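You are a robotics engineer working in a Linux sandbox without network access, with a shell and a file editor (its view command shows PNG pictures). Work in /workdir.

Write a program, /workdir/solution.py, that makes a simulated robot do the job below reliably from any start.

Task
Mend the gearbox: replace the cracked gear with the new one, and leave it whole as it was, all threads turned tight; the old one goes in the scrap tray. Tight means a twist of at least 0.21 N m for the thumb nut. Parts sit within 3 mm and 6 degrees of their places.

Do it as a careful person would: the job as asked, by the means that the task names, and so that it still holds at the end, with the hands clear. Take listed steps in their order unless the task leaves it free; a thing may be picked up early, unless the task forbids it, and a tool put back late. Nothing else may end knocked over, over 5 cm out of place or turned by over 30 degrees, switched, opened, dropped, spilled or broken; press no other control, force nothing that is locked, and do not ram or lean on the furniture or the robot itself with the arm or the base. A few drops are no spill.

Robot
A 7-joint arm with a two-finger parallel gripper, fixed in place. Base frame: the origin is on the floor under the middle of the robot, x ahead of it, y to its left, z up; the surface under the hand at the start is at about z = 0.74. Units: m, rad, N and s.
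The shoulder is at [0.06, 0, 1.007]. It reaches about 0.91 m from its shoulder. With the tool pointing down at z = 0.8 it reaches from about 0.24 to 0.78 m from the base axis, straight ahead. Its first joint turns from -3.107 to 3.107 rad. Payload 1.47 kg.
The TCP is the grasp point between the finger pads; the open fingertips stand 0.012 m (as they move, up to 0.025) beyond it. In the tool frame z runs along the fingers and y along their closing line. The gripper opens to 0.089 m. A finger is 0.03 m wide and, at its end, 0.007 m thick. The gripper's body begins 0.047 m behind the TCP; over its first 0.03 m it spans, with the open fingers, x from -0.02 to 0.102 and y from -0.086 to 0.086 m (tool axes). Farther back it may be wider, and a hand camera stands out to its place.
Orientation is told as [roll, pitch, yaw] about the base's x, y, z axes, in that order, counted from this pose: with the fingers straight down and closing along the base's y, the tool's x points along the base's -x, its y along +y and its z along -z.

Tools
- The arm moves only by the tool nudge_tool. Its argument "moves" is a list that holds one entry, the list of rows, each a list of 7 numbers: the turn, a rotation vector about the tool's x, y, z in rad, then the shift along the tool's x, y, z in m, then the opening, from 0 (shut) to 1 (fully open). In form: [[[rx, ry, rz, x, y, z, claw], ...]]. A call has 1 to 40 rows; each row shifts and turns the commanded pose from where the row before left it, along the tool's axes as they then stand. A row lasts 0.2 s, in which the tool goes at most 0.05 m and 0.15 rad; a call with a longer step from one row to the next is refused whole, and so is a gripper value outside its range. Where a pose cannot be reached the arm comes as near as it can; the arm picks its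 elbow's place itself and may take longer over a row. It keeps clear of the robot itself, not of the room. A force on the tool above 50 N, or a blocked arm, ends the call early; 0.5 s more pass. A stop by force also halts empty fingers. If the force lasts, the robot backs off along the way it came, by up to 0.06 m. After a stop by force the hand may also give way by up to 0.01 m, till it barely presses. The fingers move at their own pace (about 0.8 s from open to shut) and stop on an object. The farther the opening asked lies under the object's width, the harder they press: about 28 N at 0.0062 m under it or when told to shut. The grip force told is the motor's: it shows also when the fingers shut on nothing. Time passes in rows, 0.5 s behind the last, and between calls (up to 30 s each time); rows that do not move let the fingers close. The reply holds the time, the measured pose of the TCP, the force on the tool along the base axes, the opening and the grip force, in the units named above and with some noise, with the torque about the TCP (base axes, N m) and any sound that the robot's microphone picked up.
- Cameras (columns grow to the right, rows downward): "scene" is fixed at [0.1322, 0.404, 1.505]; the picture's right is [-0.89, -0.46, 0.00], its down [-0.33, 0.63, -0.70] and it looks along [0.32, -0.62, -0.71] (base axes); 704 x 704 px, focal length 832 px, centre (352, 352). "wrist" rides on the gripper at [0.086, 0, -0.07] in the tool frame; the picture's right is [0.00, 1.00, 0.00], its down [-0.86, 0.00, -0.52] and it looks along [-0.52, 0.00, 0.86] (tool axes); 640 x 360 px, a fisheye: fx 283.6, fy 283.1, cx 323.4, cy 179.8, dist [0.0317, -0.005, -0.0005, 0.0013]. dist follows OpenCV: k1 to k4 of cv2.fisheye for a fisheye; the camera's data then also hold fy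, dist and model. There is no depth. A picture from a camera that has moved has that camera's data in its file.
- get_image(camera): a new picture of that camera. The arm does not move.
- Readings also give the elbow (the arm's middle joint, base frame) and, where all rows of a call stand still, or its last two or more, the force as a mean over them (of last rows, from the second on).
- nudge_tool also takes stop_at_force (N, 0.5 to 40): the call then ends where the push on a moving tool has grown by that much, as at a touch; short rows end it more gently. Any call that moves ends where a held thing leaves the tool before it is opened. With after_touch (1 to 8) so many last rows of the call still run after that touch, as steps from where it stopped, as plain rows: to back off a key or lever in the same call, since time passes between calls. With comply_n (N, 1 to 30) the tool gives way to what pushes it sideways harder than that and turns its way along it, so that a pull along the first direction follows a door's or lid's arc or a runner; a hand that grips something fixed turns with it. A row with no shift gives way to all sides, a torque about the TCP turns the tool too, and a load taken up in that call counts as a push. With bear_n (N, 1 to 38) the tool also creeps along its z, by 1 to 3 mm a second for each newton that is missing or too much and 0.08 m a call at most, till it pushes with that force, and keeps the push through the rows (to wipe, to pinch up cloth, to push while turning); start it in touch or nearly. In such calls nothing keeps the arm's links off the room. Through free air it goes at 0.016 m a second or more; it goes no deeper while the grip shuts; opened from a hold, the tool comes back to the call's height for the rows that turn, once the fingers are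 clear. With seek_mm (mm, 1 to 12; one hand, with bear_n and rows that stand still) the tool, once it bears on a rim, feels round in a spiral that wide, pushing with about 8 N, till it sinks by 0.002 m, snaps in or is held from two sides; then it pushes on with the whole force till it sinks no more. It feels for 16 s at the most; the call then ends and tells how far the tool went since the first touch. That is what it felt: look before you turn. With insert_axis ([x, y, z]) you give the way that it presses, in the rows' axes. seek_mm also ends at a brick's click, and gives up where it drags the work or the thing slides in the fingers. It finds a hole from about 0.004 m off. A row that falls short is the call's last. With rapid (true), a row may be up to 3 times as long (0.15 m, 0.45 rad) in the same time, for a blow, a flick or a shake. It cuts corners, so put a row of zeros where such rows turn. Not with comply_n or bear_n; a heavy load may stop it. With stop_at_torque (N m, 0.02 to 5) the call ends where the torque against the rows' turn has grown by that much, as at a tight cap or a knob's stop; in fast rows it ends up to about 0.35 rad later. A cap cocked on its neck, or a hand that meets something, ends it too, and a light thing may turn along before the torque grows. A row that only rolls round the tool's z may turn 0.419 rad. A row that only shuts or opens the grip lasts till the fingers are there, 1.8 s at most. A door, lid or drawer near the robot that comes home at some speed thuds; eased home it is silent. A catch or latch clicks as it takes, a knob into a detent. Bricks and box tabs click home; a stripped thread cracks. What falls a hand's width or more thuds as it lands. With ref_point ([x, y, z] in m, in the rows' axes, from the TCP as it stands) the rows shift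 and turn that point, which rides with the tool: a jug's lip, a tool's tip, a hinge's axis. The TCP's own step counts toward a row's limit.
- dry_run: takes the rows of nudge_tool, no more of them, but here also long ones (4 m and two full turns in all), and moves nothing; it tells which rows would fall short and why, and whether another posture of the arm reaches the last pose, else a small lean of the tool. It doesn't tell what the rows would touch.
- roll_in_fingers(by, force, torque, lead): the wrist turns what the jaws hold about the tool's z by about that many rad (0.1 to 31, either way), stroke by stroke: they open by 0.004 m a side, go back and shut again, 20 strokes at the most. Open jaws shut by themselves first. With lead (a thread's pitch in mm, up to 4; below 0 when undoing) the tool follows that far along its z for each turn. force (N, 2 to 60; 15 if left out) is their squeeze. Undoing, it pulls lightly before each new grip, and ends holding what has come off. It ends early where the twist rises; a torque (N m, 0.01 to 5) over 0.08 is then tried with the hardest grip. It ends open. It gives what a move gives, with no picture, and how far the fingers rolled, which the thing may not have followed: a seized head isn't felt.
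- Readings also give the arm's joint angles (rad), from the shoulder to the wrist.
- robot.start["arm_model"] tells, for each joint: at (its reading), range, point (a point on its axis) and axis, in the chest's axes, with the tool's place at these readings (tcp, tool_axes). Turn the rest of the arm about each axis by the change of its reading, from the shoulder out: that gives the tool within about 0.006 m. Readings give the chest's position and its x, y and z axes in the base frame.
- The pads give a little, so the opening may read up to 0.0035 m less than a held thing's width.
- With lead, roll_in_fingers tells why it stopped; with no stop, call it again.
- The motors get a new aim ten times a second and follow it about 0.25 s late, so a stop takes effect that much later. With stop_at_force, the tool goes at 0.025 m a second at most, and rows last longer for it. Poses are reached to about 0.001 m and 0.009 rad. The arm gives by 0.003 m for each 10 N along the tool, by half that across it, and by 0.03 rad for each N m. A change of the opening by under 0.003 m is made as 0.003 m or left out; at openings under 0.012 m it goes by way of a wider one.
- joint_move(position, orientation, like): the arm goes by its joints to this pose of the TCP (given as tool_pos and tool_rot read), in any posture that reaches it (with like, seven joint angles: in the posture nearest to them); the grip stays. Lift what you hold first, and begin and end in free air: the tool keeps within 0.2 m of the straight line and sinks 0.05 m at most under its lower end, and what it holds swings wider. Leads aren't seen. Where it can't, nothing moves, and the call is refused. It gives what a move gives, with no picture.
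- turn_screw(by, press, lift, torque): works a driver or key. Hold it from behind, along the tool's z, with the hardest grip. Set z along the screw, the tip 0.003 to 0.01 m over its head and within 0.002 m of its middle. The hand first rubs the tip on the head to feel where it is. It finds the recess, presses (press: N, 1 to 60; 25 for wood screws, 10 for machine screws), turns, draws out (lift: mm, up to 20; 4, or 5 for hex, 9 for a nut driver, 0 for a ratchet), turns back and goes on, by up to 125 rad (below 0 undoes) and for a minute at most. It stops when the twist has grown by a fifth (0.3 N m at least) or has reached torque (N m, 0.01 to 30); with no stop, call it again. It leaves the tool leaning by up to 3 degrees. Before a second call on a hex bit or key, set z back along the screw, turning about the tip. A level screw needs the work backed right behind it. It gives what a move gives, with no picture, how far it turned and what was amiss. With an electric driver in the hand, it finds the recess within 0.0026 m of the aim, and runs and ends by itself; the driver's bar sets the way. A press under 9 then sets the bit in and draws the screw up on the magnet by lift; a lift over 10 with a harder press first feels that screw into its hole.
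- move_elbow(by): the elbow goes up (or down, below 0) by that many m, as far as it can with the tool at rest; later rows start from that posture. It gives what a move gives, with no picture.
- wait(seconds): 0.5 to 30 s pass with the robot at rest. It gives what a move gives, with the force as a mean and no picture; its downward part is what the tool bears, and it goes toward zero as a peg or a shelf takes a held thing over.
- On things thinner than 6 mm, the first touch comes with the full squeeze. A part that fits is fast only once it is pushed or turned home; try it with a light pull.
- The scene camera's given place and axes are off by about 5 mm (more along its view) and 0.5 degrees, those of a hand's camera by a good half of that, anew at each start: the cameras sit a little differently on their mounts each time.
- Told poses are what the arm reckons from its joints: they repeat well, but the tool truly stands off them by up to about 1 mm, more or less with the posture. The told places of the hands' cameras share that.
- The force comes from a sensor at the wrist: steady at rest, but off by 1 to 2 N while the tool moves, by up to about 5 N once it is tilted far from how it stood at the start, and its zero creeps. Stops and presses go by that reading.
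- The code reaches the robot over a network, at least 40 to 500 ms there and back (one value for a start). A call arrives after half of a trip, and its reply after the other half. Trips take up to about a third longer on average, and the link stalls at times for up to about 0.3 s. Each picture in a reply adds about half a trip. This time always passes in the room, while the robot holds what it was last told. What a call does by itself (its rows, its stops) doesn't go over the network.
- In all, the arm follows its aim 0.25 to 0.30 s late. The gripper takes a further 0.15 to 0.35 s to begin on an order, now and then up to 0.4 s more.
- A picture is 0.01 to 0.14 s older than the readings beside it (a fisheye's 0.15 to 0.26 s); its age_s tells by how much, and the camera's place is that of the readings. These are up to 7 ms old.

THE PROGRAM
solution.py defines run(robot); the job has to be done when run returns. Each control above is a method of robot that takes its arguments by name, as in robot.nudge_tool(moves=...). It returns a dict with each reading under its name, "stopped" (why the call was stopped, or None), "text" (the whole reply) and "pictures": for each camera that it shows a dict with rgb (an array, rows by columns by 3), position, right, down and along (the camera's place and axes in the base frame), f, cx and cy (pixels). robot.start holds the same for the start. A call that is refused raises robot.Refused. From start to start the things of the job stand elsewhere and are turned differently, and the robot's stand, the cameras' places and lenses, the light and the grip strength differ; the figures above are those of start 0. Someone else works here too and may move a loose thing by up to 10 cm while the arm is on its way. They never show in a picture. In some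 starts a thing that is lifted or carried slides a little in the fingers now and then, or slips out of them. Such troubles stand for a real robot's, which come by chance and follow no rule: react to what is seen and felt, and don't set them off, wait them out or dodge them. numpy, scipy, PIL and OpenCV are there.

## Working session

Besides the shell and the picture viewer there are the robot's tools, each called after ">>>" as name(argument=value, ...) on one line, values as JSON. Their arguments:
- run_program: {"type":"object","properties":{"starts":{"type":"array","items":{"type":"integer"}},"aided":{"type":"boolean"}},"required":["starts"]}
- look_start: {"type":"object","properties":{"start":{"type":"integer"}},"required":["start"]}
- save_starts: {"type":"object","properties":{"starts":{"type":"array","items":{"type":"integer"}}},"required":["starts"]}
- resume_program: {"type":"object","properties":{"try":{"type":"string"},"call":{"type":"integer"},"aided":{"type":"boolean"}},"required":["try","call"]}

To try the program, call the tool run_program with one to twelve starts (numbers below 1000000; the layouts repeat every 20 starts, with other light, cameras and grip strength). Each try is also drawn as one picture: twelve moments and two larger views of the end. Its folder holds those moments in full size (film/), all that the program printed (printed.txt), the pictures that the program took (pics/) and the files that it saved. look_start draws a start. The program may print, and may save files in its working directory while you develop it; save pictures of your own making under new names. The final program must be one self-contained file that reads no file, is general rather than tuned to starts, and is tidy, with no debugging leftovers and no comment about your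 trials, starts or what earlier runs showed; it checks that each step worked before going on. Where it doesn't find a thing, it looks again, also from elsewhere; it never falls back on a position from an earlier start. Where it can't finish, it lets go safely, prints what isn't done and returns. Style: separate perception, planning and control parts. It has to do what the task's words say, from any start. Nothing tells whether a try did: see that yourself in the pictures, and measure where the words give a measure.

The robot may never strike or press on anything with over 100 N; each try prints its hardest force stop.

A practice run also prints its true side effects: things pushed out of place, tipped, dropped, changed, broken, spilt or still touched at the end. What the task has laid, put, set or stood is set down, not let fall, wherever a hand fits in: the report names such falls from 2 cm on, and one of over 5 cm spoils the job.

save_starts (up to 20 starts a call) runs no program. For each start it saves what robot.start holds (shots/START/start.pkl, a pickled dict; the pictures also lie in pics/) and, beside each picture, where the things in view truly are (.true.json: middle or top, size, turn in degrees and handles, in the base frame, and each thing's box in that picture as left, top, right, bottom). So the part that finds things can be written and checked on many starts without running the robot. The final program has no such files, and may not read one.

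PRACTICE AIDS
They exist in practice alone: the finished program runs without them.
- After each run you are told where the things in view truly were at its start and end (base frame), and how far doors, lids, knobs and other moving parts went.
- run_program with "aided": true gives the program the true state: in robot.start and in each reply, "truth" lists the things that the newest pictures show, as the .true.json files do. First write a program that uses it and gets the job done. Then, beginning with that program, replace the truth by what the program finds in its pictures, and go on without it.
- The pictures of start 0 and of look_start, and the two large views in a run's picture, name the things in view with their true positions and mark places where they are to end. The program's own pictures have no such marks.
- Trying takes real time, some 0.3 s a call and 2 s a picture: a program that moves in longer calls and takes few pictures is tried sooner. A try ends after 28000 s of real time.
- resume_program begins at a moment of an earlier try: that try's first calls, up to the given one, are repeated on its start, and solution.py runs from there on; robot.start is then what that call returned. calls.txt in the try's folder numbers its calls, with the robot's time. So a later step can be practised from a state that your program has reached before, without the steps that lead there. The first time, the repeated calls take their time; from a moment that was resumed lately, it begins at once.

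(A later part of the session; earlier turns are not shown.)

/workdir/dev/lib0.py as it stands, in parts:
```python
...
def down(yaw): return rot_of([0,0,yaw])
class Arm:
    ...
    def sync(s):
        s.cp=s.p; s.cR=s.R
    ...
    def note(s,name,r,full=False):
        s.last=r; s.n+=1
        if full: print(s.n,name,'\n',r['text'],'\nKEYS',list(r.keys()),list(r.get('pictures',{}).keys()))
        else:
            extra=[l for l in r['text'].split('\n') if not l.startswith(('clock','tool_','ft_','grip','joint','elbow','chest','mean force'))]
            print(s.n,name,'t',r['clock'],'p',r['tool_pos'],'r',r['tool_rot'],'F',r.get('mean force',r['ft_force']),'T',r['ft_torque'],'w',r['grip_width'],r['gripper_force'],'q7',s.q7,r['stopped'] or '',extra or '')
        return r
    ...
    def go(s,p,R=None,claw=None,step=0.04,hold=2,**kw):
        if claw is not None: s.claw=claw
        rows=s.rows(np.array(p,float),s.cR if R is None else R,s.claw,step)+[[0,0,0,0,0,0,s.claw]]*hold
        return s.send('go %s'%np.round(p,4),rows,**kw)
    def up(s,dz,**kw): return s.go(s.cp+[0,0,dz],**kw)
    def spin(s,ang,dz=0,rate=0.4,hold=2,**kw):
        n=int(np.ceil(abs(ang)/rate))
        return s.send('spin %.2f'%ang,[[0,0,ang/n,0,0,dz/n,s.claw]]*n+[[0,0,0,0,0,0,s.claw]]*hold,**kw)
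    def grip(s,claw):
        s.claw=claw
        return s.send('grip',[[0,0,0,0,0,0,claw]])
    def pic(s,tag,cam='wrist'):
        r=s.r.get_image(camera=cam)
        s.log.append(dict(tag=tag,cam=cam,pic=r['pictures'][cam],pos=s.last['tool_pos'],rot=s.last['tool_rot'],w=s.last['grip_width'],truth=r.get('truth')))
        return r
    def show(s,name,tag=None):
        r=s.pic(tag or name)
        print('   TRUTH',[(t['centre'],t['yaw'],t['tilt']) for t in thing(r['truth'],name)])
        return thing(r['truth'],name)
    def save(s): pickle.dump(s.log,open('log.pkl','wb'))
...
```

View /workdir/view/m.png

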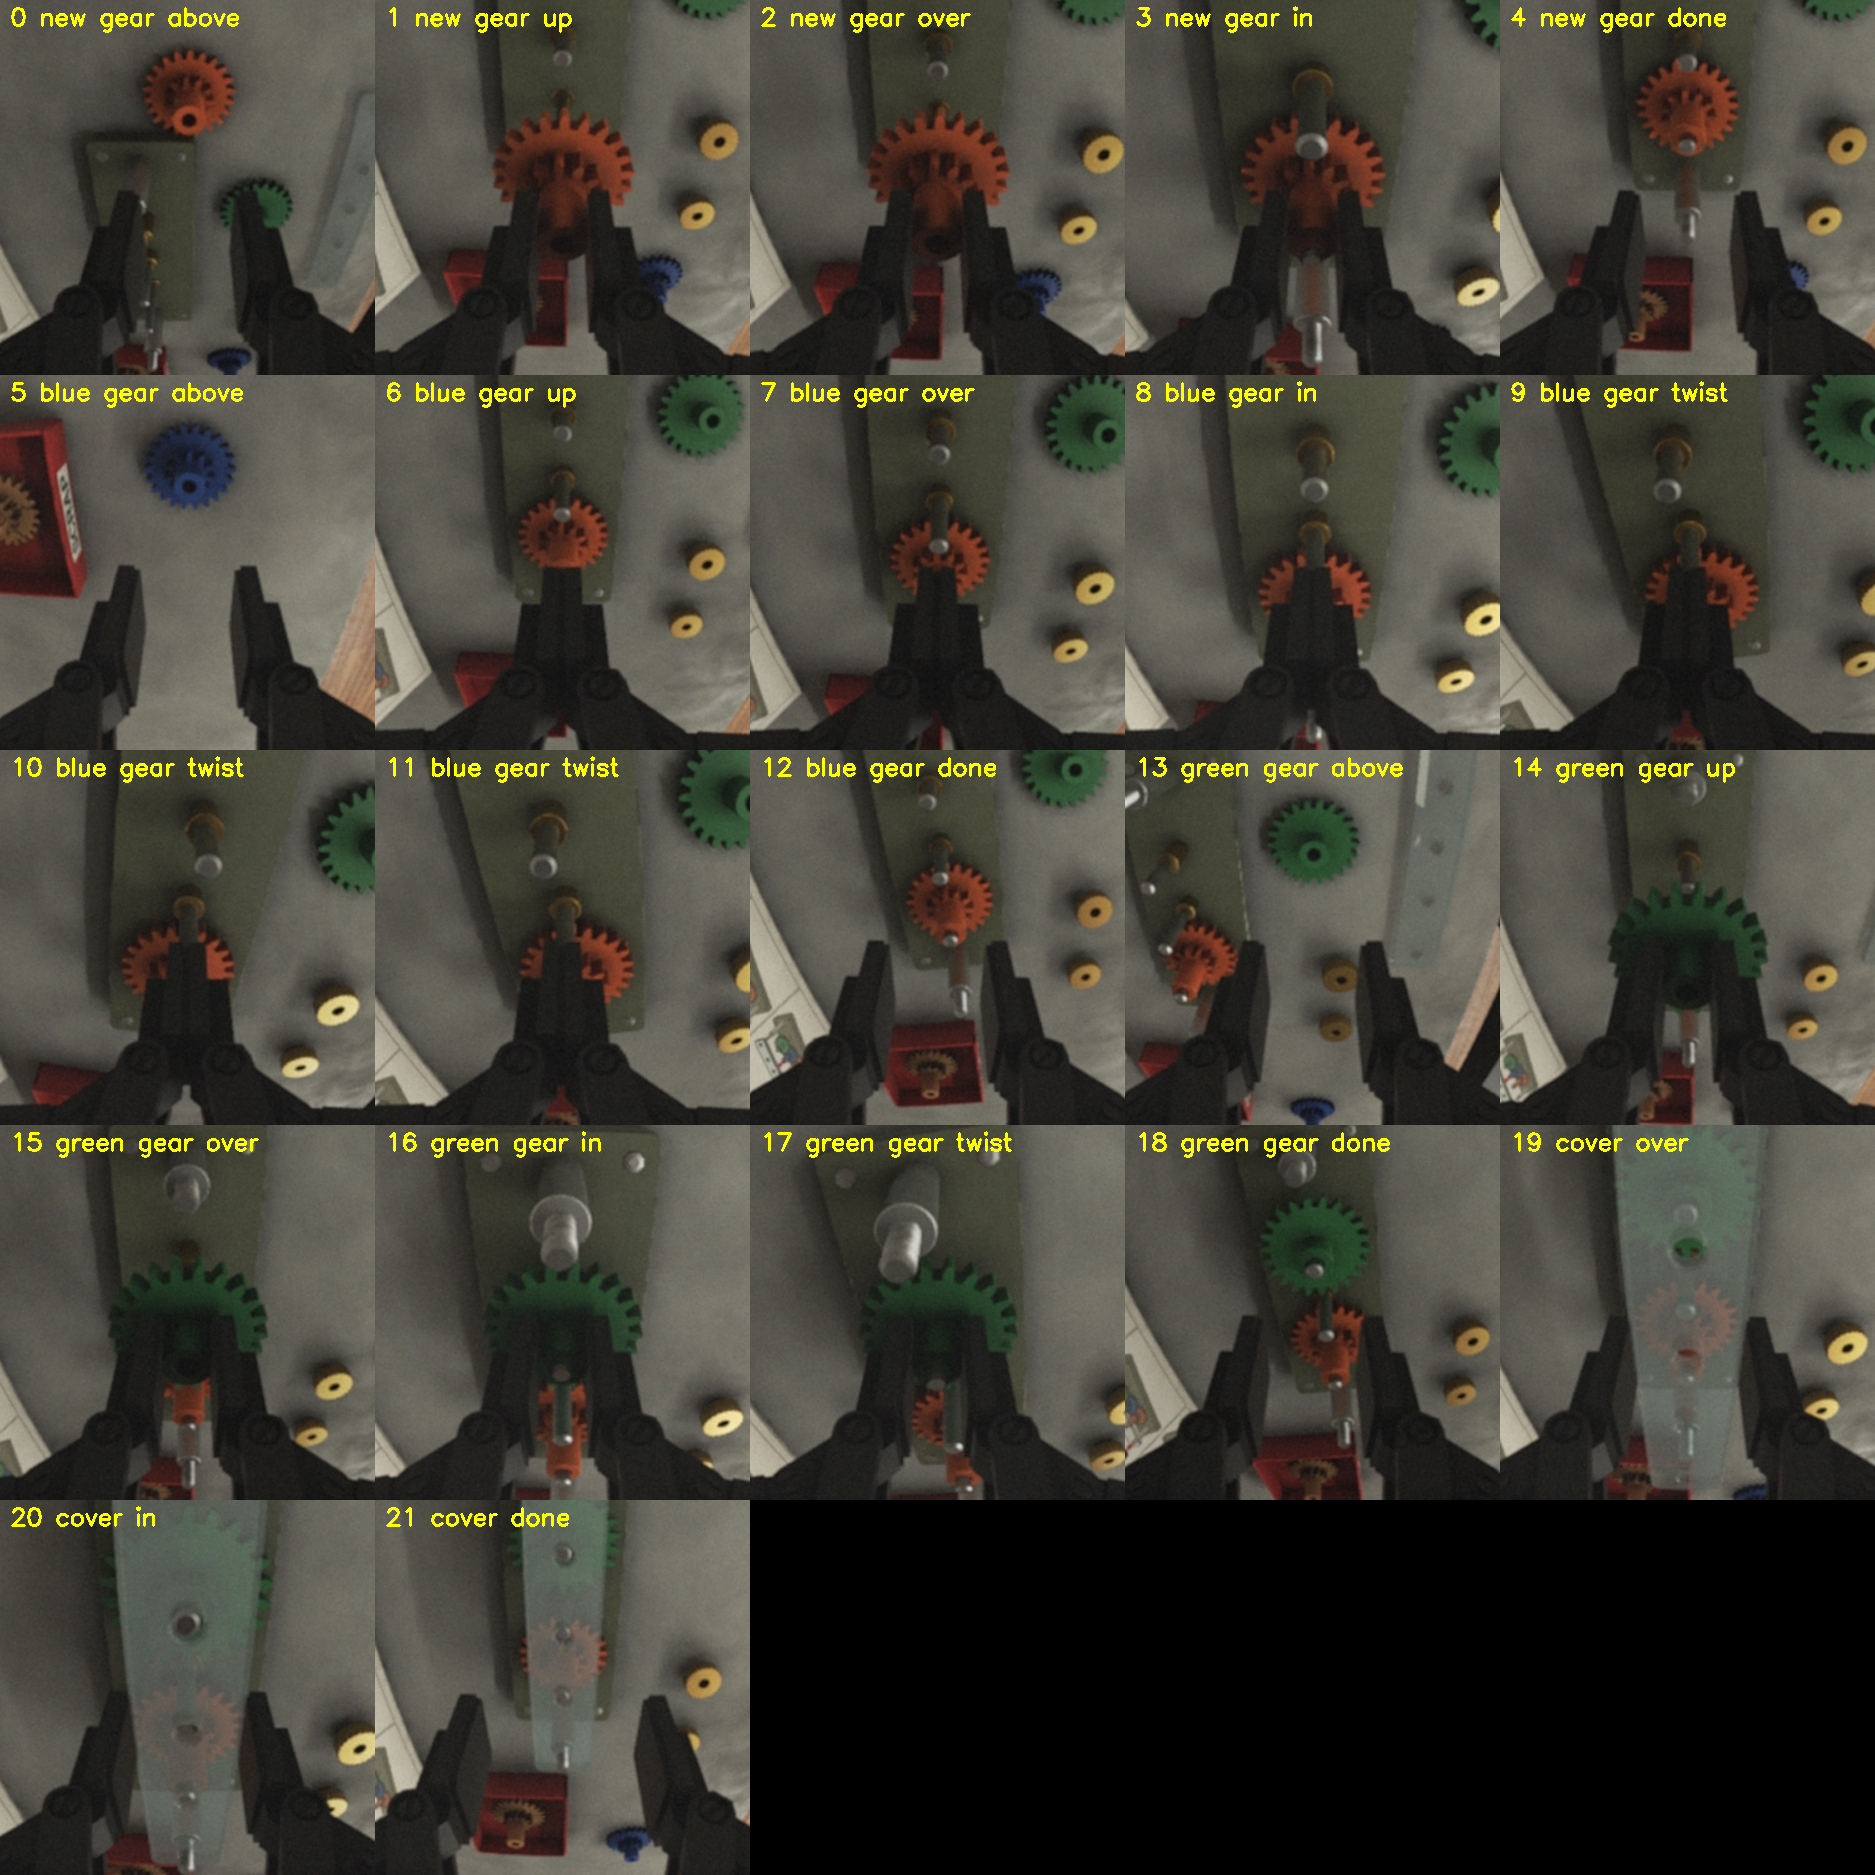

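```bash
cd /workdir; cat > dev/e6.py <<'EOF'
def settle(a,p,tol=0.0005):
    for i in range(4):
        e=np.array(p)-a.p
        if np.linalg.norm(e[:2])<tol: break
        a.go(a.cp+0.8*e*[1,1,0],hold=1)
def run(robot):
    a=Arm(robot)
    R=down(np.pi/2)
    try:
        for y,xy,off in [(-0.068,[0.3703,-0.0205],0),(-0.252,[0.369,-0.0895],0.001)]:
            a.go([*xy,0.87],R,claw=0.5)
            a.pic('above')
            a.go([*xy,0.769],R)
            a.grip(0)
            a.go([*xy,0.87],R)
            a.go([0.478+off,y,0.87],R)
            a.spin(-2.75-a.q7)
            a.go([0.478+off,y,0.858])
            settle(a,[0.478+off,y,0])
            a.show('thumb nut','over')
            a.go([*a.cp[:2],0.84],step=0.002,stop_at_force=4,hold=0)
            a.show('thumb nut','on')
            for i in range(9):
                if i==0: r=a.spin(5.5,rate=0.3,bear_n=4,stop_at_torque=0.15,hold=0)
                else: r=a.spin(5.5,dz=0.0011,rate=0.4,stop_at_torque=0.12,hold=0)
                a.show('thumb nut','turn')
                if r['stopped']: break
                a.grip(0.45)
                a.spin(-2.75-a.q7,hold=0)
                a.grip(0)
            for i in range(8 if off==0 else 3):
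                a.spin(0.05,hold=2)
                a.show('thumb nut','tight')
            a.grip(0.45)
            a.up(0.05)
            a.show('thumb nut','done')
    finally: a.save()
EOF
cat dev/lib0.py dev/e6.py > solution.py; tail -2 runs/006_start0/calls.txt
```

```text
262 441.0 s nudge_tool
263 441.3 s get_image
```

>>> resume_program(try="006_start0", call=262, aided=true)

```text
start 0: the program ran to its end; ended at 657 s after 119 calls; force stops 0; side effects: none; picture: runs/007_start0/film.png
truly, at the start (base frame, m): new gear middle [0.445, -0.3, 0.762], turned -83.0 degrees; blue gear middle [0.478, -0.16, 0.784], turned -90.0 degrees; green gear middle [0.478, -0.202, 0.789], turned -90.0 degrees; acrylic cover middle [0.478, -0.16, 0.806], turned -90.0 degrees; thumb nut middle [0.478, -0.068, 0.818], turned -90.0 degrees; thumb nut middle [0.478, -0.252, 0.818], turned -90.0 degrees; cracked gear middle [0.478, -0.118, 0.779], turned -90.0 degrees; scrap tray top [0.528, 0.1, 0.744], turned -90.0 degrees; gearbox leaflet middle [0.726, -0.135, 0.873], turned -88.0 degrees; scrap tray middle [0.528, 0.1, 0.755], turned -90.0 degrees
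truly, at the end (base frame, m): new gear middle [0.478, -0.119, 0.779], turned -84.0 degrees; blue gear middle [0.393, 0.17, 0.757], turned -89.0 degrees; green gear middle [0.478, -0.202, 0.789], turned -99.0 degrees; acrylic cover middle [0.477, -0.159, 0.806], turned -90.0 degrees; thumb nut middle [0.478, -0.068, 0.818], turned -76.0 degrees; thumb nut middle [0.478, -0.252, 0.818], turned -86.0 degrees; cracked gear middle [0.527, 0.099, 0.766], turned -90.0 degrees; scrap tray top [0.528, 0.1, 0.744], turned -90.0 degrees; gearbox leaflet middle [0.726, -0.135, 0.873], turned -88.0 degrees; scrap tray middle [0.528, 0.1, 0.755], turned -90.0 degrees
 [0.002, -0.004, -0.374] F [-0.35, -0.17, 0.72] T [0.03, 0.01, 0.0] w 0.0396 0.1 q7 2.758  
75 spin -5.51 t 631.5 p [0.4794, -0.252, 0.8379] r [0.0, 0.004, -1.145] F [-0.1, -0.1, -0.3] T [0.02, -0.01, -0.01] w 0.0396 0.0 q7 -2.538  
76 grip t 633.1 p [0.4786, -0.2526, 0.8379] r [-0.002, 0.004, -1.15] F [-1.37, -0.52, -0.05] T [0.02, -0.01, -0.02] w 0.0296 27.9 q7 -2.534  
77 spin 5.50 t 637.1 p [0.4789, -0.2522, 0.8367] r [0.002, -0.002, -0.363] F [-1.0, 0.0, -0.3] T [-0.03, -0.02, 0.02] w 0.0296 28.3 q7 2.733  
   TRUTH [([0.478, -0.068, 0.819], -76.0, 0), ([0.478, -0.252, 0.819], -141.0, 0)]
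78 grip t 639.1 p [0.4789, -0.2522, 0.8367] r [0.002, -0.002, -0.363] F [-0.29, -0.02, -0.39] T [-0.01, -0.03, -0.01] w 0.0396 0.1 q7 2.733  
79 spin -5.48 t 642.7 p [0.4791, -0.2521, 0.8362] r [0.0, -0.002, -1.159] F [-0.1, 0.2, -0.3] T [-0.03, 0.0, -0.01] w 0.0396 0.1 q7 -2.524  
80 grip t 644.1 p [0.4786, -0.2525, 0.8364] r [0.0, -0.002, -1.164] F [-0.81, -0.3, 0.12] T [-0.01, -0.01, -0.01] w 0.0288 28.1 q7 -2.519  
81 spin 5.50 t 648.2 p [0.4795, -0.2523, 0.8353] r [0.0, -0.002, -0.157] F [0.5, 1.3, -0.1] T [-0.21, 0.03, -0.28] w 0.0284 28.2 q7 2.553 stopped in row 14: the torque grew by the amount asked; the commanded pose is now the measured one ['stopped in row 14: the torque grew by the amount asked; the commanded pose is now the measured one']
   TRUTH [([0.478, -0.068, 0.818], -76.0, 0), ([0.478, -0.252, 0.818], -82.0, 0)]
82 spin 0.05 t 650.0 p [0.4796, -0.2523, 0.8353] r [0.0, -0.002, -0.187] F [0.29, -0.66, -0.09] T [-0.26, 0.09, 0.2] w 0.0284 27.9 q7 2.583  
   TRUTH [([0.478, -0.068, 0.818], -76.0, 0), ([0.478, -0.252, 0.818], -83.0, 0)]
83 spin 0.05 t 651.8 p [0.4796, -0.2524, 0.8353] r [0.0, -0.002, -0.234] F [-0.11, -1.27, -0.1] T [0.26, -0.1, 0.36] w 0.0284 27.9 q7 2.627  
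   TRUTH [([0.478, -0.068, 0.818], -76.0, 0), ([0.478, -0.252, 0.818], -84.0, 0)]
84 spin 0.05 t 653.6 p [0.4796, -0.2525, 0.8352] r [-0.002, -0.002, -0.279] F [0.05, -1.22, -0.15] T [0.05, 0.06, 0.29] w 0.0288 27.7 q7 2.67  
   TRUTH [([0.478, -0.068, 0.818], -76.0, 0), ([0.478, -0.252, 0.818], -86.0, 0)]
85 grip t 655.1 p [0.4796, -0.2525, 0.8352] r [-0.002, 0.0, -0.293] F [0.03, -0.64, -0.42] T [0.08, 0.01, -0.02] w 0.0396 0.1 q7 2.683  
86 go [ 0.4795 -0.2523  0.8853] t 656.8 p [0.4788, -0.2517, 0.8853] r [-0.002, 0.0, -0.291] F [-0.12, -0.28, 0.21] T [0.05, 0.02, -0.02] w 0.0396 0.1 q7 2.758  
   TRUTH [([0.478, -0.068, 0.818], -76.0, 0), ([0.478, -0.252, 0.818], -86.0, 0)]
```

```bash
cd /workdir; R=$(ls -d runs/* | tail -1); echo $R; cat $R/printed.txt | sed 's/stopped in row \([0-9]*\): the force.*/STOP \1/' | grep -v -e ' grip ' -e 'spin -' | cut -c1-330
```

```text
runs/007_start0
1 go [ 0.3703 -0.0205  0.87  ] t 443.2 p [0.3701, -0.021, 0.8706] r [0.0, -0.003, 1.566] F [-0.46, 0.44, -0.23] T [0.0, -0.02, -0.01] w 0.0444 0.1 q7 0.948  
2 go [ 0.3703 -0.0205  0.769 ] t 445.4 p [0.3705, -0.0205, 0.7695] r [0.004, 0.002, 1.567] F [0.5, -0.24, -1.04] T [0.01, 0.01, 0.01] w 0.0444 0.2 q7 0.946  
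4 go [ 0.3703 -0.0205  0.87  ] t 449.4 p [0.3697, -0.0204, 0.8706] r [0.004, 0.002, 1.567] F [-0.32, -0.1, -0.51] T [0.02, 0.03, -0.01] w 0.03 28.5 q7 0.953  
5 go [ 0.478 -0.068  0.87 ] t 451.2 p [0.4777, -0.0682, 0.8698] r [0.004, 0.002, 1.567] F [0.85, -0.38, -1.24] T [-0.01, 0.01, -0.01] w 0.03 28.4 q7 1.075  
7 go [ 0.478 -0.068  0.858] t 456.0 p [0.4775, -0.0683, 0.8583] r [0.002, 0.0, -0.887] F [0.14, 0.03, -1.25] T [-0.02, -0.01, -0.01] w 0.03 28.1 q7 -2.409  
8 go [ 0.4784 -0.0678  0.858 ] t 457.2 p [0.4784, -0.0678, 0.8582] r [0.003, 0.0, -0.885] F [0.1, 0.1, -1.4] T [-0.02, 0.03, 0.0] w 0.03 28.1 q7 -2.402  
   TRUTH [([0.478, -0.068, 0.837], -64.0, 0), ([0.369, -0.089, 0.749], 92.0, 0)]
9 go [ 0.4784 -0.0678  0.84  ] t 459.9 p [0.4783, -0.068, 0.8475] r [0.002, 0.0, -0.887] F [0.3, -0.8, -0.4] T [0.01, 0.02, -0.01] w 0.03 28.5 q7 -2.36 STOP 8
   TRUTH [([0.478, -0.068, 0.826], -64.0, 0), ([0.369, -0.089, 0.749], 92.0, 0)]
10 spin 5.50 t 464.9 p [0.4783, -0.0679, 0.8461] r [0.0, 0.0, -0.049] F [-0.7, -0.3, 2.8] T [0.07, 0.05, 0.02] w 0.03 27.2 q7 3.054  ['out of reach, approached as far as the arm can: row 19 (row 19: joint 7 at its end (1 is at the shoulder); short by 0.0 m and 0.052 rad)']
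   TRUTH [([0.478, -0.068, 0.825], -16.0, 0), ([0.369, -0.089, 0.749], 92.0, 0)]
14 spin 5.50 t 477.3 p [0.4782, -0.0678, 0.844] r [-0.002, -0.002, 0.258] F [-1.1, -0.4, 2.2] T [0.03, 0.0, 0.03] w 0.03 27.9 q7 2.742  
   TRUTH [([0.478, -0.068, 0.824], 29.0, 0), ([0.369, -0.089, 0.749], 92.0, 0)]
18 spin 5.50 t 488.4 p [0.4779, -0.0679, 0.8421] r [0.0, -0.002, 0.253] F [0.0, -0.1, -0.4] T [-0.01, 0.02, 0.02] w 0.0296 27.6 q7 2.735  
   TRUTH [([0.478, -0.068, 0.823], 73.0, 0), ([0.369, -0.089, 0.749], 92.0, 0)]
22 spin 5.50 t 500.1 p [0.478, -0.0678, 0.841] r [0.002, -0.003, 0.241] F [-0.4, 0.1, 2.1] T [0.04, 0.02, 0.02] w 0.0288 27.8 q7 2.74  
   TRUTH [([0.478, -0.068, 0.822], 119.0, 0), ([0.369, -0.089, 0.749], 92.0, 0)]
26 spin 5.50 t 511.3 p [0.4783, -0.068, 0.839] r [-0.002, 0.002, 0.234] F [-0.2, 0.3, -0.3] T [0.01, -0.05, -0.03] w 0.0292 27.9 q7 2.747  
   TRUTH [([0.478, -0.068, 0.821], 163.0, 0), ([0.369, -0.089, 0.749], 92.0, 0)]
30 spin 5.50 t 522.3 p [0.478, -0.0678, 0.8382] r [0.002, 0.002, 0.231] F [-0.3, -0.1, -0.2] T [0.02, -0.03, 0.02] w 0.03 28.0 q7 2.744  
   TRUTH [([0.478, -0.068, 0.819], -152.0, 0), ([0.369, -0.089, 0.749], 92.0, 0)]
34 spin 5.50 t 533.8 p [0.4786, -0.0676, 0.8366] r [0.0, -0.003, 0.847] F [0.5, 0.2, -0.5] T [0.01, 0.04, 0.02] w 0.0284 27.6 q7 2.124 stopped in row 14: the torque grew by the amount asked; the commanded pose is now the measured one ['stopped in row 14: the torque grew by the amount asked; the commanded pose is now the measured
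   TRUTH [([0.478, -0.068, 0.819], -59.0, 0), ([0.369, -0.089, 0.749], 92.0, 0)]
35 spin 0.05 t 535.6 p [0.4786, -0.0676, 0.8366] r [0.0, -0.004, 0.799] F [-0.06, -0.02, -0.24] T [-0.19, -0.04, 0.03] w 0.0284 28.3 q7 2.171  
   TRUTH [([0.478, -0.068, 0.819], -62.0, 0), ([0.369, -0.089, 0.749], 92.0, 0)]
36 spin 0.05 t 537.4 p [0.4787, -0.0676, 0.8366] r [0.0, -0.003, 0.747] F [-0.21, -0.47, -0.02] T [-0.05, 0.01, 0.0] w 0.0284 28.3 q7 2.224  
   TRUTH [([0.478, -0.068, 0.819], -65.0, 0), ([0.369, -0.089, 0.749], 92.0, 0)]
37 spin 0.05 t 539.2 p [0.4787, -0.0676, 0.8366] r [0.0, -0.003, 0.702] F [-0.22, -0.49, -0.14] T [0.0, 0.05, 0.0] w 0.0284 28.0 q7 2.271  
   TRUTH [([0.478, -0.068, 0.819], -67.0, 0), ([0.369, -0.089, 0.749], 92.0, 0)]
38 spin 0.05 t 540.9 p [0.4787, -0.0676, 0.8366] r [0.0, -0.002, 0.656] F [0.08, -0.31, 0.16] T [-0.2, 0.0, 0.24] w 0.0284 28.1 q7 2.318  
   TRUTH [([0.478, -0.068, 0.819], -70.0, 0), ([0.369, -0.089, 0.749], 92.0, 0)]
39 spin 0.05 t 542.7 p [0.4788, -0.0676, 0.8365] r [0.0, 0.0, 0.608] F [-0.06, -0.42, -0.06] T [-0.17, 0.01, 0.25] w 0.0284 27.9 q7 2.367  
   TRUTH [([0.478, -0.068, 0.819], -72.0, 0), ([0.369, -0.089, 0.749], 92.0, 0)]
40 spin 0.05 t 544.5 p [0.4788, -0.0676, 0.8365] r [0.0, 0.002, 0.562] F [0.14, -0.46, -0.06] T [-0.32, -0.03, 0.26] w 0.0288 27.6 q7 2.414  
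   TRUTH [([0.478, -0.068, 0.819], -74.0, 0), ([0.369, -0.089, 0.749], 92.0, 0)]
41 spin 0.05 t 546.4 p [0.4789, -0.0676, 0.8365] r [0.0, 0.002, 0.508] F [0.27, -0.25, -0.11] T [0.25, 0.05, 0.47] w 0.0288 27.6 q7 2.468  
   TRUTH [([0.478, -0.068, 0.819], -76.0, 0), ([0.369, -0.089, 0.749], 92.0, 0)]
42 spin 0.05 t 548.2 p [0.4789, -0.0676, 0.8365] r [0.0, 0.002, 0.461] F [0.2, -0.28, -0.08] T [0.17, -0.01, 0.37] w 0.0292 28.0 q7 2.517  
   TRUTH [([0.478, -0.068, 0.819], -76.0, 0), ([0.369, -0.089, 0.749], 92.0, 0)]
44 go [ 0.4786 -0.0676  0.8866] t 551.5 p [0.4785, -0.0679, 0.8868] r [0.002, -0.003, 0.449] F [-0.48, -0.1, 0.07] T [0.01, -0.04, -0.02] w 0.04 0.0 q7 2.532  
   TRUTH [([0.478, -0.068, 0.819], -76.0, 0), ([0.369, -0.089, 0.749], 92.0, 0)]
45 go [ 0.369  -0.0895  0.87  ] t 554.9 p [0.3687, -0.0897, 0.8704] r [0.0, -0.004, 1.569] F [-0.26, -0.23, -0.19] T [0.03, -0.01, -0.01] w 0.044 0.0 q7 1.384  
46 go [ 0.369  -0.0895  0.769 ] t 557.1 p [0.3687, -0.09, 0.7689] r [0.002, -0.003, 1.567] F [0.32, -0.15, -0.67] T [-0.01, -0.03, -0.01] w 0.044 0.0 q7 1.302  
48 go [ 0.369  -0.0895  0.87  ] t 561.0 p [0.3688, -0.0895, 0.8703] r [0.0, -0.003, 1.567] F [-0.16, 0.19, -0.44] T [-0.01, 0.04, -0.01] w 0.0288 28.0 q7 1.382  
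49 go [ 0.479 -0.252  0.87 ] t 563.2 p [0.4788, -0.2519, 0.8706] r [0.0, 0.002, 1.571] F [0.36, -0.32, -0.89] T [0.0, 0.01, -0.01] w 0.0288 27.9 q7 0.956  
51 go [ 0.479 -0.252  0.858] t 567.8 p [0.4785, -0.2519, 0.8579] r [0.002, -0.003, -1.012] F [0.16, -0.37, -1.05] T [0.05, 0.01, -0.01] w 0.0288 27.8 q7 -2.683  
52 go [ 0.4794 -0.2521  0.858 ] t 569.0 p [0.4784, -0.2519, 0.858] r [0.0, -0.003, -1.012] F [0.0, -0.4, -0.8] T [0.06, 0.0, -0.01] w 0.0288 27.5 q7 -2.683  
53 go [ 0.4799 -0.2522  0.858 ] t 570.2 p [0.4798, -0.2522, 0.8577] r [0.0, -0.003, -1.012] F [-0.2, 0.0, -1.4] T [-0.01, -0.03, -0.01] w 0.0288 28.3 q7 -2.683  
54 go [ 0.4792 -0.252   0.858 ] t 571.4 p [0.4784, -0.2519, 0.8586] r [0.0, -0.003, -1.012] F [-0.1, -0.1, -1.1] T [0.01, -0.02, -0.02] w 0.0288 28.1 q7 -2.683  
55 go [ 0.4797 -0.2521  0.858 ] t 572.6 p [0.48, -0.2525, 0.8583] r [0.0, -0.003, -1.012] F [-0.1, -0.1, -1.1] T [0.01, -0.02, -0.01] w 0.0288 27.7 q7 -2.683  
   TRUTH [([0.478, -0.068, 0.819], -76.0, 0), ([0.48, -0.253, 0.838], -56.0, 0)]
56 go [ 0.4797 -0.2521  0.84  ] t 575.4 p [0.4785, -0.2519, 0.8478] r [0.0, -0.002, -1.012] F [-1.4, 0.4, -0.9] T [0.02, 0.01, 0.0] w 0.0288 28.1 q7 -2.683 STOP 8
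   TRUTH [([0.478, -0.068, 0.819], -76.0, 0), ([0.478, -0.252, 0.828], -56.0, 0)]
57 spin 5.50 t 580.4 p [0.4779, -0.2518, 0.8449] r [0.002, 0.002, -0.223] F [-5.5, 2.2, 2.4] T [0.03, -0.02, 0.02] w 0.0288 27.9 q7 2.62  
   TRUTH [([0.478, -0.068, 0.819], -76.0, 0), ([0.478, -0.252, 0.825], -11.0, 0)]
61 spin 5.50 t 592.7 p [0.4787, -0.2519, 0.8424] r [0.0, -0.002, -0.356] F [-1.7, -0.7, 2.4] T [0.03, 0.0, 0.03] w 0.03 27.7 q7 2.738  
   TRUTH [([0.478, -0.068, 0.819], -76.0, 0), ([0.478, -0.252, 0.824], 34.0, 0)]
65 spin 5.50 t 604.1 p [0.4788, -0.2519, 0.841] r [0.002, -0.002, -0.37] F [-1.0, -1.2, 0.0] T [-0.01, -0.02, 0.03] w 0.0288 28.4 q7 2.761  
   TRUTH [([0.478, -0.068, 0.819], -76.0, 0), ([0.478, -0.252, 0.823], 84.0, 0)]
69 spin 5.50 t 615.1 p [0.4789, -0.2522, 0.8396] r [0.0, -0.003, -0.358] F [-1.4, -0.6, 2.1] T [0.01, 0.02, 0.02] w 0.0292 28.1 q7 2.737  
   TRUTH [([0.478, -0.068, 0.819], -76.0, 0), ([0.478, -0.252, 0.822], 129.0, 0)]
73 spin 5.50 t 626.1 p [0.4791, -0.2522, 0.8383] r [0.002, -0.004, -0.374] F [-1.4, -0.1, 2.5] T [0.0, 0.07, 0.02] w 0.0296 27.4 q7 2.759  
   TRUTH [([0.478, -0.068, 0.819], -76.0, 0), ([0.478, -0.252, 0.821], 174.0, 0)]
77 spin 5.50 t 637.1 p [0.4789, -0.2522, 0.8367] r [0.002, -0.002, -0.363] F [-1.0, 0.0, -0.3] T [-0.03, -0.02, 0.02] w 0.0296 28.3 q7 2.733  
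   TRUTH [([0.478, -0.068, 0.819], -76.0, 0), ([0.478, -0.252, 0.819], -141.0, 0)]
81 spin 5.50 t 648.2 p [0.4795, -0.2523, 0.8353] r [0.0, -0.002, -0.157] F [0.5, 1.3, -0.1] T [-0.21, 0.03, -0.28] w 0.0284 28.2 q7 2.553 stopped in row 14: the torque grew by the amount asked; the commanded pose is now the measured one ['stopped in row 14: the torque grew by the amount asked; the commanded pose is now the measu
   TRUTH [([0.478, -0.068, 0.818], -76.0, 0), ([0.478, -0.252, 0.818], -82.0, 0)]
82 spin 0.05 t 650.0 p [0.4796, -0.2523, 0.8353] r [0.0, -0.002, -0.187] F [0.29, -0.66, -0.09] T [-0.26, 0.09, 0.2] w 0.0284 27.9 q7 2.583  
   TRUTH [([0.478, -0.068, 0.818], -76.0, 0), ([0.478, -0.252, 0.818], -83.0, 0)]
83 spin 0.05 t 651.8 p [0.4796, -0.2524, 0.8353] r [0.0, -0.002, -0.234] F [-0.11, -1.27, -0.1] T [0.26, -0.1, 0.36] w 0.0284 27.9 q7 2.627  
   TRUTH [([0.478, -0.068, 0.818], -76.0, 0), ([0.478, -0.252, 0.818], -84.0, 0)]
84 spin 0.05 t 653.6 p [0.4796, -0.2525, 0.8352] r [-0.002, -0.002, -0.279] F [0.05, -1.22, -0.15] T [0.05, 0.06, 0.29] w 0.0288 27.7 q7 2.67  
   TRUTH [([0.478, -0.068, 0.818], -76.0, 0), ([0.478, -0.252, 0.818], -86.0, 0)]
86 go [ 0.4795 -0.2523  0.8853] t 656.8 p [0.4788, -0.2517, 0.8853] r [-0.002, 0.0, -0.291] F [-0.12, -0.28, 0.21] T [0.05, 0.02, -0.02] w 0.0396 0.1 q7 2.758  
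   TRUTH [([0.478, -0.068, 0.818], -76.0, 0), ([0.478, -0.252, 0.818], -86.0, 0)]
```

```bash
cd /workdir; grep -n -A8 ' 522.3 s' runs/007_start0/calls.txt; cat > dev/e7.py <<'EOF'
def run(robot):
    a=Arm(robot)
    try:
        a.spin(4.2,dz=0.0008,rate=0.4,hold=1)
        for i in range(14):
            a.spin(0.08,hold=2)
            T=[]
            for k in range(6): T.append(robot.wait(seconds=0.5)['ft_torque'])
            T=np.array(T); print('  Tz',T[:,2],'Tx',T[:,0])
            a.show('thumb nut','tight')
            if np.median(T[:,2])>0.15: break
        a.grip(0.45)
        a.spin(-3.0,hold=0)
        a.note('roll',robot.roll_in_fingers(by=2,force=30,torque=0.3,lead=1.25),full=True); a.sync()
        a.show('thumb nut','roll')
        a.note('roll',robot.roll_in_fingers(by=2,force=60,torque=0.4,lead=1.25),full=True); a.sync()
        a.show('thumb nut','roll')
        a.note('roll',robot.roll_in_fingers(by=2,force=60,torque=1.0,lead=1.25),full=True); a.sync()
        a.show('thumb nut','roll')
        a.grip(0)
        for i in range(10):
            a.spin(-0.03,hold=2)
            T=[]
            for k in range(4): T.append(robot.wait(seconds=0.5)['ft_torque'])
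            T=np.array(T); print('  Tz',T[:,2],'Tx',T[:,0])
            a.show('thumb nut','undo')
    finally: a.save()
EOF
cat dev/lib0.py dev/e7.py > solution.py
```

```text
300:300 522.3 s nudge_tool
301-301 522.5 s get_image
302-302 524.3 s nudge_tool
303-303 527.9 s nudge_tool
304-304 529.5 s nudge_tool
305-305 533.8 s nudge_tool
306-306 534.0 s get_image
307-307 535.6 s nudge_tool
308-308 535.8 s get_image
```

>>> resume_program(try="007_start0", call=304, aided=true)

```text
start 0: the program ran to its end; ended at 747 s after 158 calls; force stops 0; side effects: gb nut0 is still touched; picture: runs/008_start0/film.png
truly, at the start (base frame, m): new gear middle [0.445, -0.3, 0.762], turned -83.0 degrees; blue gear middle [0.478, -0.16, 0.784], turned -90.0 degrees; green gear middle [0.478, -0.202, 0.789], turned -90.0 degrees; acrylic cover middle [0.478, -0.16, 0.806], turned -90.0 degrees; thumb nut middle [0.478, -0.068, 0.818], turned -90.0 degrees; thumb nut middle [0.478, -0.252, 0.818], turned -90.0 degrees; cracked gear middle [0.478, -0.118, 0.779], turned -90.0 degrees; scrap tray top [0.528, 0.1, 0.744], turned -90.0 degrees; gearbox leaflet middle [0.726, -0.135, 0.873], turned -88.0 degrees; scrap tray middle [0.528, 0.1, 0.755], turned -90.0 degrees
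truly, at the end (base frame, m): new gear middle [0.478, -0.119, 0.779], turned -84.0 degrees; blue gear middle [0.393, 0.17, 0.757], turned -89.0 degrees; green gear middle [0.478, -0.202, 0.789], turned -99.0 degrees; acrylic cover middle [0.478, -0.159, 0.806], turned -90.0 degrees; thumb nut middle [0.478, -0.068, 0.819], turned -69.0 degrees; thumb nut middle [0.369, -0.089, 0.749], turned 92.0 degrees; cracked gear middle [0.527, 0.099, 0.766], turned -90.0 degrees; scrap tray top [0.528, 0.1, 0.744], turned -90.0 degrees; scrap tray middle [0.528, 0.1, 0.755], turned -90.0 degrees; gearbox leaflet middle [0.726, -0.135, 0.873], turned -88.0 degrees
6, 0.0, 1.11] F [2.44, -2.23, -0.08] T [-0.07, -0.02, 0.04] w 0.0288 27.9 q7 1.868  
  Tz [0.14 0.23 0.19 0.22] Tx [-0.11  0.05  0.07 -0.04]
   TRUTH [([0.478, -0.068, 0.819], -77.0, 0), ([0.369, -0.089, 0.749], 92.0, 0)]
21 spin -0.03 t 694.3 p [0.4779, -0.0679, 0.8358] r [-0.005, 0.0, 1.134] F [2.64, -2.04, -0.15] T [-0.05, -0.01, -0.17] w 0.0288 28.1 q7 1.843  
  Tz [-0.02 -0.04 -0.06 -0.01] Tx [ 0.03 -0.1   0.02 -0.07]
   TRUTH [([0.478, -0.068, 0.819], -77.0, 0), ([0.369, -0.089, 0.749], 92.0, 0)]
22 spin -0.03 t 701.0 p [0.4779, -0.068, 0.8358] r [-0.005, 0.001, 1.159] F [2.5, -1.98, -0.15] T [0.13, 0.03, -0.2] w 0.0284 28.6 q7 1.819  
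  Tz [-0.17 -0.01 -0.08  0.08] Tx [-0.11  0.13 -0.07  0.01]
   TRUTH [([0.478, -0.068, 0.819], -77.0, 0), ([0.369, -0.089, 0.749], 92.0, 0)]
23 spin -0.03 t 707.8 p [0.4779, -0.0681, 0.8358] r [-0.005, 0.002, 1.182] F [2.41, -2.25, 0.03] T [0.1, 0.1, -0.26] w 0.0284 28.3 q7 1.798  
  Tz [-0.17 -0.16 -0.03 -0.11] Tx [-0.04 -0.03  0.1   0.02]
   TRUTH [([0.478, -0.068, 0.819], -76.0, 0), ([0.369, -0.089, 0.749], 92.0, 0)]
24 spin -0.03 t 714.6 p [0.4779, -0.0681, 0.8357] r [-0.005, 0.002, 1.216] F [2.44, -2.36, -0.06] T [0.12, 0.23, -0.32] w 0.0284 28.0 q7 1.763  
  Tz [-0.24 -0.15 -0.12 -0.09] Tx [-0.12  0.08 -0.13  0.06]
   TRUTH [([0.478, -0.068, 0.819], -75.0, 0), ([0.369, -0.089, 0.749], 92.0, 0)]
25 spin -0.03 t 721.5 p [0.4779, -0.0682, 0.8355] r [-0.002, 0.0, 1.25] F [2.59, -2.86, 0.36] T [0.0, -0.19, -0.27] w 0.0288 28.1 q7 1.723  
  Tz [-0.17 -0.2  -0.21 -0.11] Tx [ 0.08 -0.14 -0.07  0.1 ]
   TRUTH [([0.478, -0.068, 0.819], -74.0, 0), ([0.369, -0.089, 0.749], 92.0, 0)]
26 spin -0.03 t 728.3 p [0.4779, -0.0681, 0.8354] r [-0.004, 0.002, 1.279] F [3.91, -2.92, -0.55] T [-0.07, -0.31, -0.3] w 0.0288 28.0 q7 1.698  
  Tz [-0.17 -0.2  -0.09 -0.17] Tx [ 0.08 -0.02  0.01 -0.06]
   TRUTH [([0.478, -0.068, 0.819], -72.0, 0), ([0.369, -0.089, 0.749], 92.0, 0)]
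27 spin -0.03 t 735.1 p [0.4779, -0.0681, 0.8355] r [-0.004, 0.004, 1.311] F [3.92, -2.88, -0.14] T [-0.07, -0.3, -0.28] w 0.0288 28.1 q7 1.669  
  Tz [-0.28 -0.19 -0.13 -0.19] Tx [-0.09 -0.15  0.04 -0.17]
   TRUTH [([0.478, -0.068, 0.819], -70.0, 0), ([0.369, -0.089, 0.749], 92.0, 0)]
28 spin -0.03 t 741.9 p [0.4779, -0.068, 0.8355] r [-0.005, 0.003, 1.34] F [3.73, -2.89, -0.1] T [-0.12, -0.2, -0.32] w 0.0288 28.0 q7 1.641  
  Tz [-0.12 -0.18 -0.13 -0.15] Tx [ 0.08 -0.01 -0.1   0.03]
   TRUTH [([0.478, -0.068, 0.819], -69.0, 0), ([0.369, -0.089, 0.749], 92.0, 0)]
```

```bash
cd /workdir; R=$(ls -d runs/* | tail -1); echo $R; cat $R/printed.txt | sed 's/stopped in row \([0-9]*\): the force.*/STOP \1/; s/, (\[0.369.*//' | grep -v -e ^chest -e ^elbow -e KEYS -e ^joint | cut -c1-230
```

```text
runs/008_start0
1 spin 4.20 t 532.7 p [0.4782, -0.0678, 0.8369] r [0.0, -0.002, 1.525] F [-0.3, -0.6, -0.3] T [0.06, -0.05, 0.03] w 0.0296 27.8 q7 1.449  
2 spin 0.08 t 534.1 p [0.4782, -0.0678, 0.8369] r [0.0, -0.001, 1.443] F [-0.09, -0.09, -0.42] T [0.01, -0.01, 0.02] w 0.0296 28.6 q7 1.529  
  Tz [ 0.01  0.01  0.    0.   -0.01 -0.01] Tx [0.   0.01 0.   0.   0.   0.  ]
   TRUTH [([0.478, -0.068, 0.819], -37.0, 0)
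3 spin 0.08 t 543.4 p [0.4782, -0.0678, 0.8369] r [0.0, -0.002, 1.365] F [0.04, -0.13, -0.19] T [0.04, 0.01, -0.02] w 0.0296 28.1 q7 1.607  
  Tz [-0.03 -0.03 -0.02 -0.03 -0.03 -0.03] Tx [0.04 0.04 0.04 0.04 0.03 0.04]
   TRUTH [([0.478, -0.068, 0.819], -42.0, 0)
4 spin 0.08 t 552.8 p [0.4782, -0.0678, 0.8368] r [0.0, -0.002, 1.288] F [-0.17, 0.29, -0.43] T [-0.03, -0.04, 0.01] w 0.0296 27.8 q7 1.684  
  Tz [ 0.    0.   -0.01 -0.01 -0.01 -0.02] Tx [-0.04 -0.03 -0.03 -0.03 -0.04 -0.04]
   TRUTH [([0.478, -0.068, 0.819], -46.0, 0)
5 spin 0.08 t 562.0 p [0.4782, -0.0678, 0.8368] r [0.0, -0.002, 1.204] F [0.02, -0.15, -0.14] T [0.06, 0.0, -0.02] w 0.0296 28.4 q7 1.766  
  Tz [-0.02 -0.02 -0.02 -0.03 -0.03 -0.02] Tx [0.03 0.05 0.04 0.04 0.05 0.04]
   TRUTH [([0.478, -0.068, 0.819], -51.0, 0)
6 spin 0.08 t 571.4 p [0.4782, -0.0679, 0.8368] r [0.0, -0.002, 1.122] F [-0.18, -0.14, -0.25] T [0.04, -0.02, 0.0] w 0.0296 27.9 q7 1.848  
  Tz [-0.01 -0.01 -0.01 -0.02 -0.01 -0.02] Tx [0.05 0.01 0.03 0.05 0.02 0.02]
   TRUTH [([0.478, -0.068, 0.819], -55.0, 0)
7 spin 0.08 t 580.7 p [0.4783, -0.0679, 0.8368] r [0.0, -0.003, 1.043] F [-0.11, -0.25, -0.22] T [0.03, -0.02, -0.01] w 0.0296 28.3 q7 1.927  
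  Tz [-0.02 -0.02 -0.02 -0.01 -0.02 -0.02] Tx [0.03 0.02 0.02 0.04 0.04 0.03]
   TRUTH [([0.478, -0.068, 0.819], -60.0, 0)
8 spin 0.08 t 590.0 p [0.4783, -0.0678, 0.8368] r [0.0, -0.002, 0.967] F [0.07, -0.34, 0.25] T [0.07, 0.1, 0.1] w 0.0296 28.1 q7 2.005  
  Tz [-0.03 -0.12 -0.02 -0.07 -0.14  0.  ] Tx [-0.12  0.14  0.08 -0.15  0.02 -0.04]
   TRUTH [([0.478, -0.068, 0.819], -64.0, 0)
9 spin 0.08 t 599.3 p [0.4784, -0.0677, 0.8367] r [0.0, -0.002, 0.887] F [-0.13, -0.3, -0.23] T [-0.01, 0.02, 0.0] w 0.0292 28.0 q7 2.086  
  Tz [-0.03 -0.02 -0.14 -0.1  -0.13 -0.05] Tx [-0.08  0.03  0.1   0.07  0.1  -0.05]
   TRUTH [([0.478, -0.068, 0.819], -63.0, 0)
10 spin 0.08 t 608.6 p [0.4786, -0.0675, 0.8365] r [0.0, -0.001, 0.808] F [0.34, -0.25, 0.31] T [-0.09, 0.01, -0.06] w 0.0288 28.3 q7 2.166  
  Tz [-0.11 -0.01  0.03 -0.09  0.07 -0.06] Tx [ 0.07  0.18 -0.06  0.07 -0.11  0.08]
   TRUTH [([0.478, -0.068, 0.819], -63.0, 0)
11 spin 0.08 t 617.9 p [0.4786, -0.0676, 0.8364] r [0.0, -0.004, 0.731] F [2.68, 0.27, -0.15] T [0.2, 0.17, 0.18] w 0.0284 27.8 q7 2.239  
  Tz [ 0.13 -0.02 -0.06  0.03 -0.03  0.08] Tx [ 0.18  0.01 -0.06  0.28  0.17  0.07]
   TRUTH [([0.478, -0.068, 0.819], -67.0, 0)
12 spin 0.08 t 627.2 p [0.4786, -0.0677, 0.8364] r [0.0, 0.001, 0.655] F [0.85, 0.06, 0.14] T [0.14, 0.08, 0.32] w 0.0284 28.0 q7 2.321  
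  Tz [ 0.19  0.2   0.15  0.16 -0.04 -0.07] Tx [ 0.26  0.16  0.21  0.2  -0.08 -0.26]
   TRUTH [([0.478, -0.068, 0.819], -70.0, 0)
13 grip t 636.5 p [0.4786, -0.0677, 0.8364] r [0.0, 0.0, 0.648] F [-0.2, 0.17, -0.22] T [-0.04, 0.0, -0.01] w 0.0396 0.1 q7 2.327  
14 spin -3.00 t 638.9 p [0.4782, -0.0671, 0.8363] r [0.002, 0.002, -2.636] F [0.2, -0.3, -0.4] T [0.05, 0.03, -0.01] w 0.0396 0.2 q7 -0.663  
15 roll 
 clock: 653.8
tool_pos: [0.4789, -0.0678, 0.8362]
tool_rot: [0.0, 0.002, 3.126]
ft_force: [0.3, -0.2, -0.2]
mean force: [0.42, -0.17, -0.22]
ft_torque: [0.03, 0.05, -0.01]
grip_width: 0.0448
gripper_force: 0.1
fingers rolled: 0.489
strokes: 2
stopped: the twist at the wrist rose to the torque asked for 
   TRUTH [([0.478, -0.068, 0.819], -74.0, 0)
16 roll 
 clock: 668.0
tool_pos: [0.4791, -0.0678, 0.836]
tool_rot: [0.0, 0.002, 3.046]
ft_force: [0.2, -0.3, -0.4]
mean force: [0.09, -0.29, -0.38]
ft_torque: [0.03, 0.03, -0.01]
grip_width: 0.0428
gripper_force: 0.0
fingers rolled: 0.017
strokes: 2
stopped: the twist at the wrist rose to the torque asked for 
   TRUTH [([0.478, -0.068, 0.819], -76.0, 0)
17 roll 
 clock: 677.0
tool_pos: [0.4778, -0.0672, 0.836]
tool_rot: [-0.007, 0.0, 1.047]
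ft_force: [0.3, -0.1, -0.5]
mean force: [1.01, 0.03, -0.71]
ft_torque: [0.01, 0.05, -0.02]
grip_width: 0.0432
gripper_force: 0.0
fingers rolled: 2.007
strokes: 2 
   TRUTH [([0.478, -0.068, 0.818], -77.0, 0)
18 grip t 679.3 p [0.4783, -0.0675, 0.8361] r [-0.007, 0.0, 1.049] F [1.36, -0.82, -0.18] T [0.07, 0.12, 0.02] w 0.0292 28.1 q7 1.93  
19 spin -0.03 t 680.7 p [0.478, -0.0677, 0.8359] r [-0.007, 0.0, 1.079] F [2.84, -0.38, -0.07] T [0.04, -0.01, 0.06] w 0.0292 28.3 q7 1.899  
  Tz [0.01 0.12 0.22 0.13] Tx [-0.08  0.15  0.12  0.07]
   TRUTH [([0.478, -0.068, 0.819], -77.0, 0)
20 spin -0.03 t 687.5 p [0.4779, -0.0678, 0.8359] r [-0.006, 0.0, 1.11] F [2.44, -2.23, -0.08] T [-0.07, -0.02, 0.04] w 0.0288 27.9 q7 1.868  
  Tz [0.14 0.23 0.19 0.22] Tx [-0.11  0.05  0.07 -0.04]
   TRUTH [([0.478, -0.068, 0.819], -77.0, 0)
21 spin -0.03 t 694.3 p [0.4779, -0.0679, 0.8358] r [-0.005, 0.0, 1.134] F [2.64, -2.04, -0.15] T [-0.05, -0.01, -0.17] w 0.0288 28.1 q7 1.843  
  Tz [-0.02 -0.04 -0.06 -0.01] Tx [ 0.03 -0.1   0.02 -0.07]
   TRUTH [([0.478, -0.068, 0.819], -77.0, 0)
22 spin -0.03 t 701.0 p [0.4779, -0.068, 0.8358] r [-0.005, 0.001, 1.159] F [2.5, -1.98, -0.15] T [0.13, 0.03, -0.2] w 0.0284 28.6 q7 1.819  
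  Tz [-0.17 -0.01 -0.08  0.08] Tx [-0.11  0.13 -0.07  0.01]
   TRUTH [([0.478, -0.068, 0.819], -77.0, 0)
23 spin -0.03 t 707.8 p [0.4779, -0.0681, 0.8358] r [-0.005, 0.002, 1.182] F [2.41, -2.25, 0.03] T [0.1, 0.1, -0.26] w 0.0284 28.3 q7 1.798  
  Tz [-0.17 -0.16 -0.03 -0.11] Tx [-0.04 -0.03  0.1   0.02]
   TRUTH [([0.478, -0.068, 0.819], -76.0, 0)
24 spin -0.03 t 714.6 p [0.4779, -0.0681, 0.8357] r [-0.005, 0.002, 1.216] F [2.44, -2.36, -0.06] T [0.12, 0.23, -0.32] w 0.0284 28.0 q7 1.763  
  Tz [-0.24 -0.15 -0.12 -0.09] Tx [-0.12  0.08 -0.13  0.06]
   TRUTH [([0.478, -0.068, 0.819], -75.0, 0)
25 spin -0.03 t 721.5 p [0.4779, -0.0682, 0.8355] r [-0.002, 0.0, 1.25] F [2.59, -2.86, 0.36] T [0.0, -0.19, -0.27] w 0.0288 28.1 q7 1.723  
  Tz [-0.17 -0.2  -0.21 -0.11] Tx [ 0.08 -0.14 -0.07  0.1 ]
   TRUTH [([0.478, -0.068, 0.819], -74.0, 0)
26 spin -0.03 t 728.3 p [0.4779, -0.0681, 0.8354] r [-0.004, 0.002, 1.279] F [3.91, -2.92, -0.55] T [-0.07, -0.31, -0.3] w 0.0288 28.0 q7 1.698  
  Tz [-0.17 -0.2  -0.09 -0.17] Tx [ 0.08 -0.02  0.01 -0.06]
   TRUTH [([0.478, -0.068, 0.819], -72.0, 0)
27 spin -0.03 t 735.1 p [0.4779, -0.0681, 0.8355] r [-0.004, 0.004, 1.311] F [3.92, -2.88, -0.14] T [-0.07, -0.3, -0.28] w 0.0288 28.1 q7 1.669  
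  Tz [-0.28 -0.19 -0.13 -0.19] Tx [-0.09 -0.15  0.04 -0.17]
   TRUTH [([0.478, -0.068, 0.819], -70.0, 0)
28 spin -0.03 t 741.9 p [0.4779, -0.068, 0.8355] r [-0.005, 0.003, 1.34] F [3.73, -2.89, -0.1] T [-0.12, -0.2, -0.32] w 0.0288 28.0 q7 1.641  
  Tz [-0.12 -0.18 -0.13 -0.15] Tx [ 0.08 -0.01 -0.1   0.03]
   TRUTH [([0.478, -0.068, 0.819], -69.0, 0)
```

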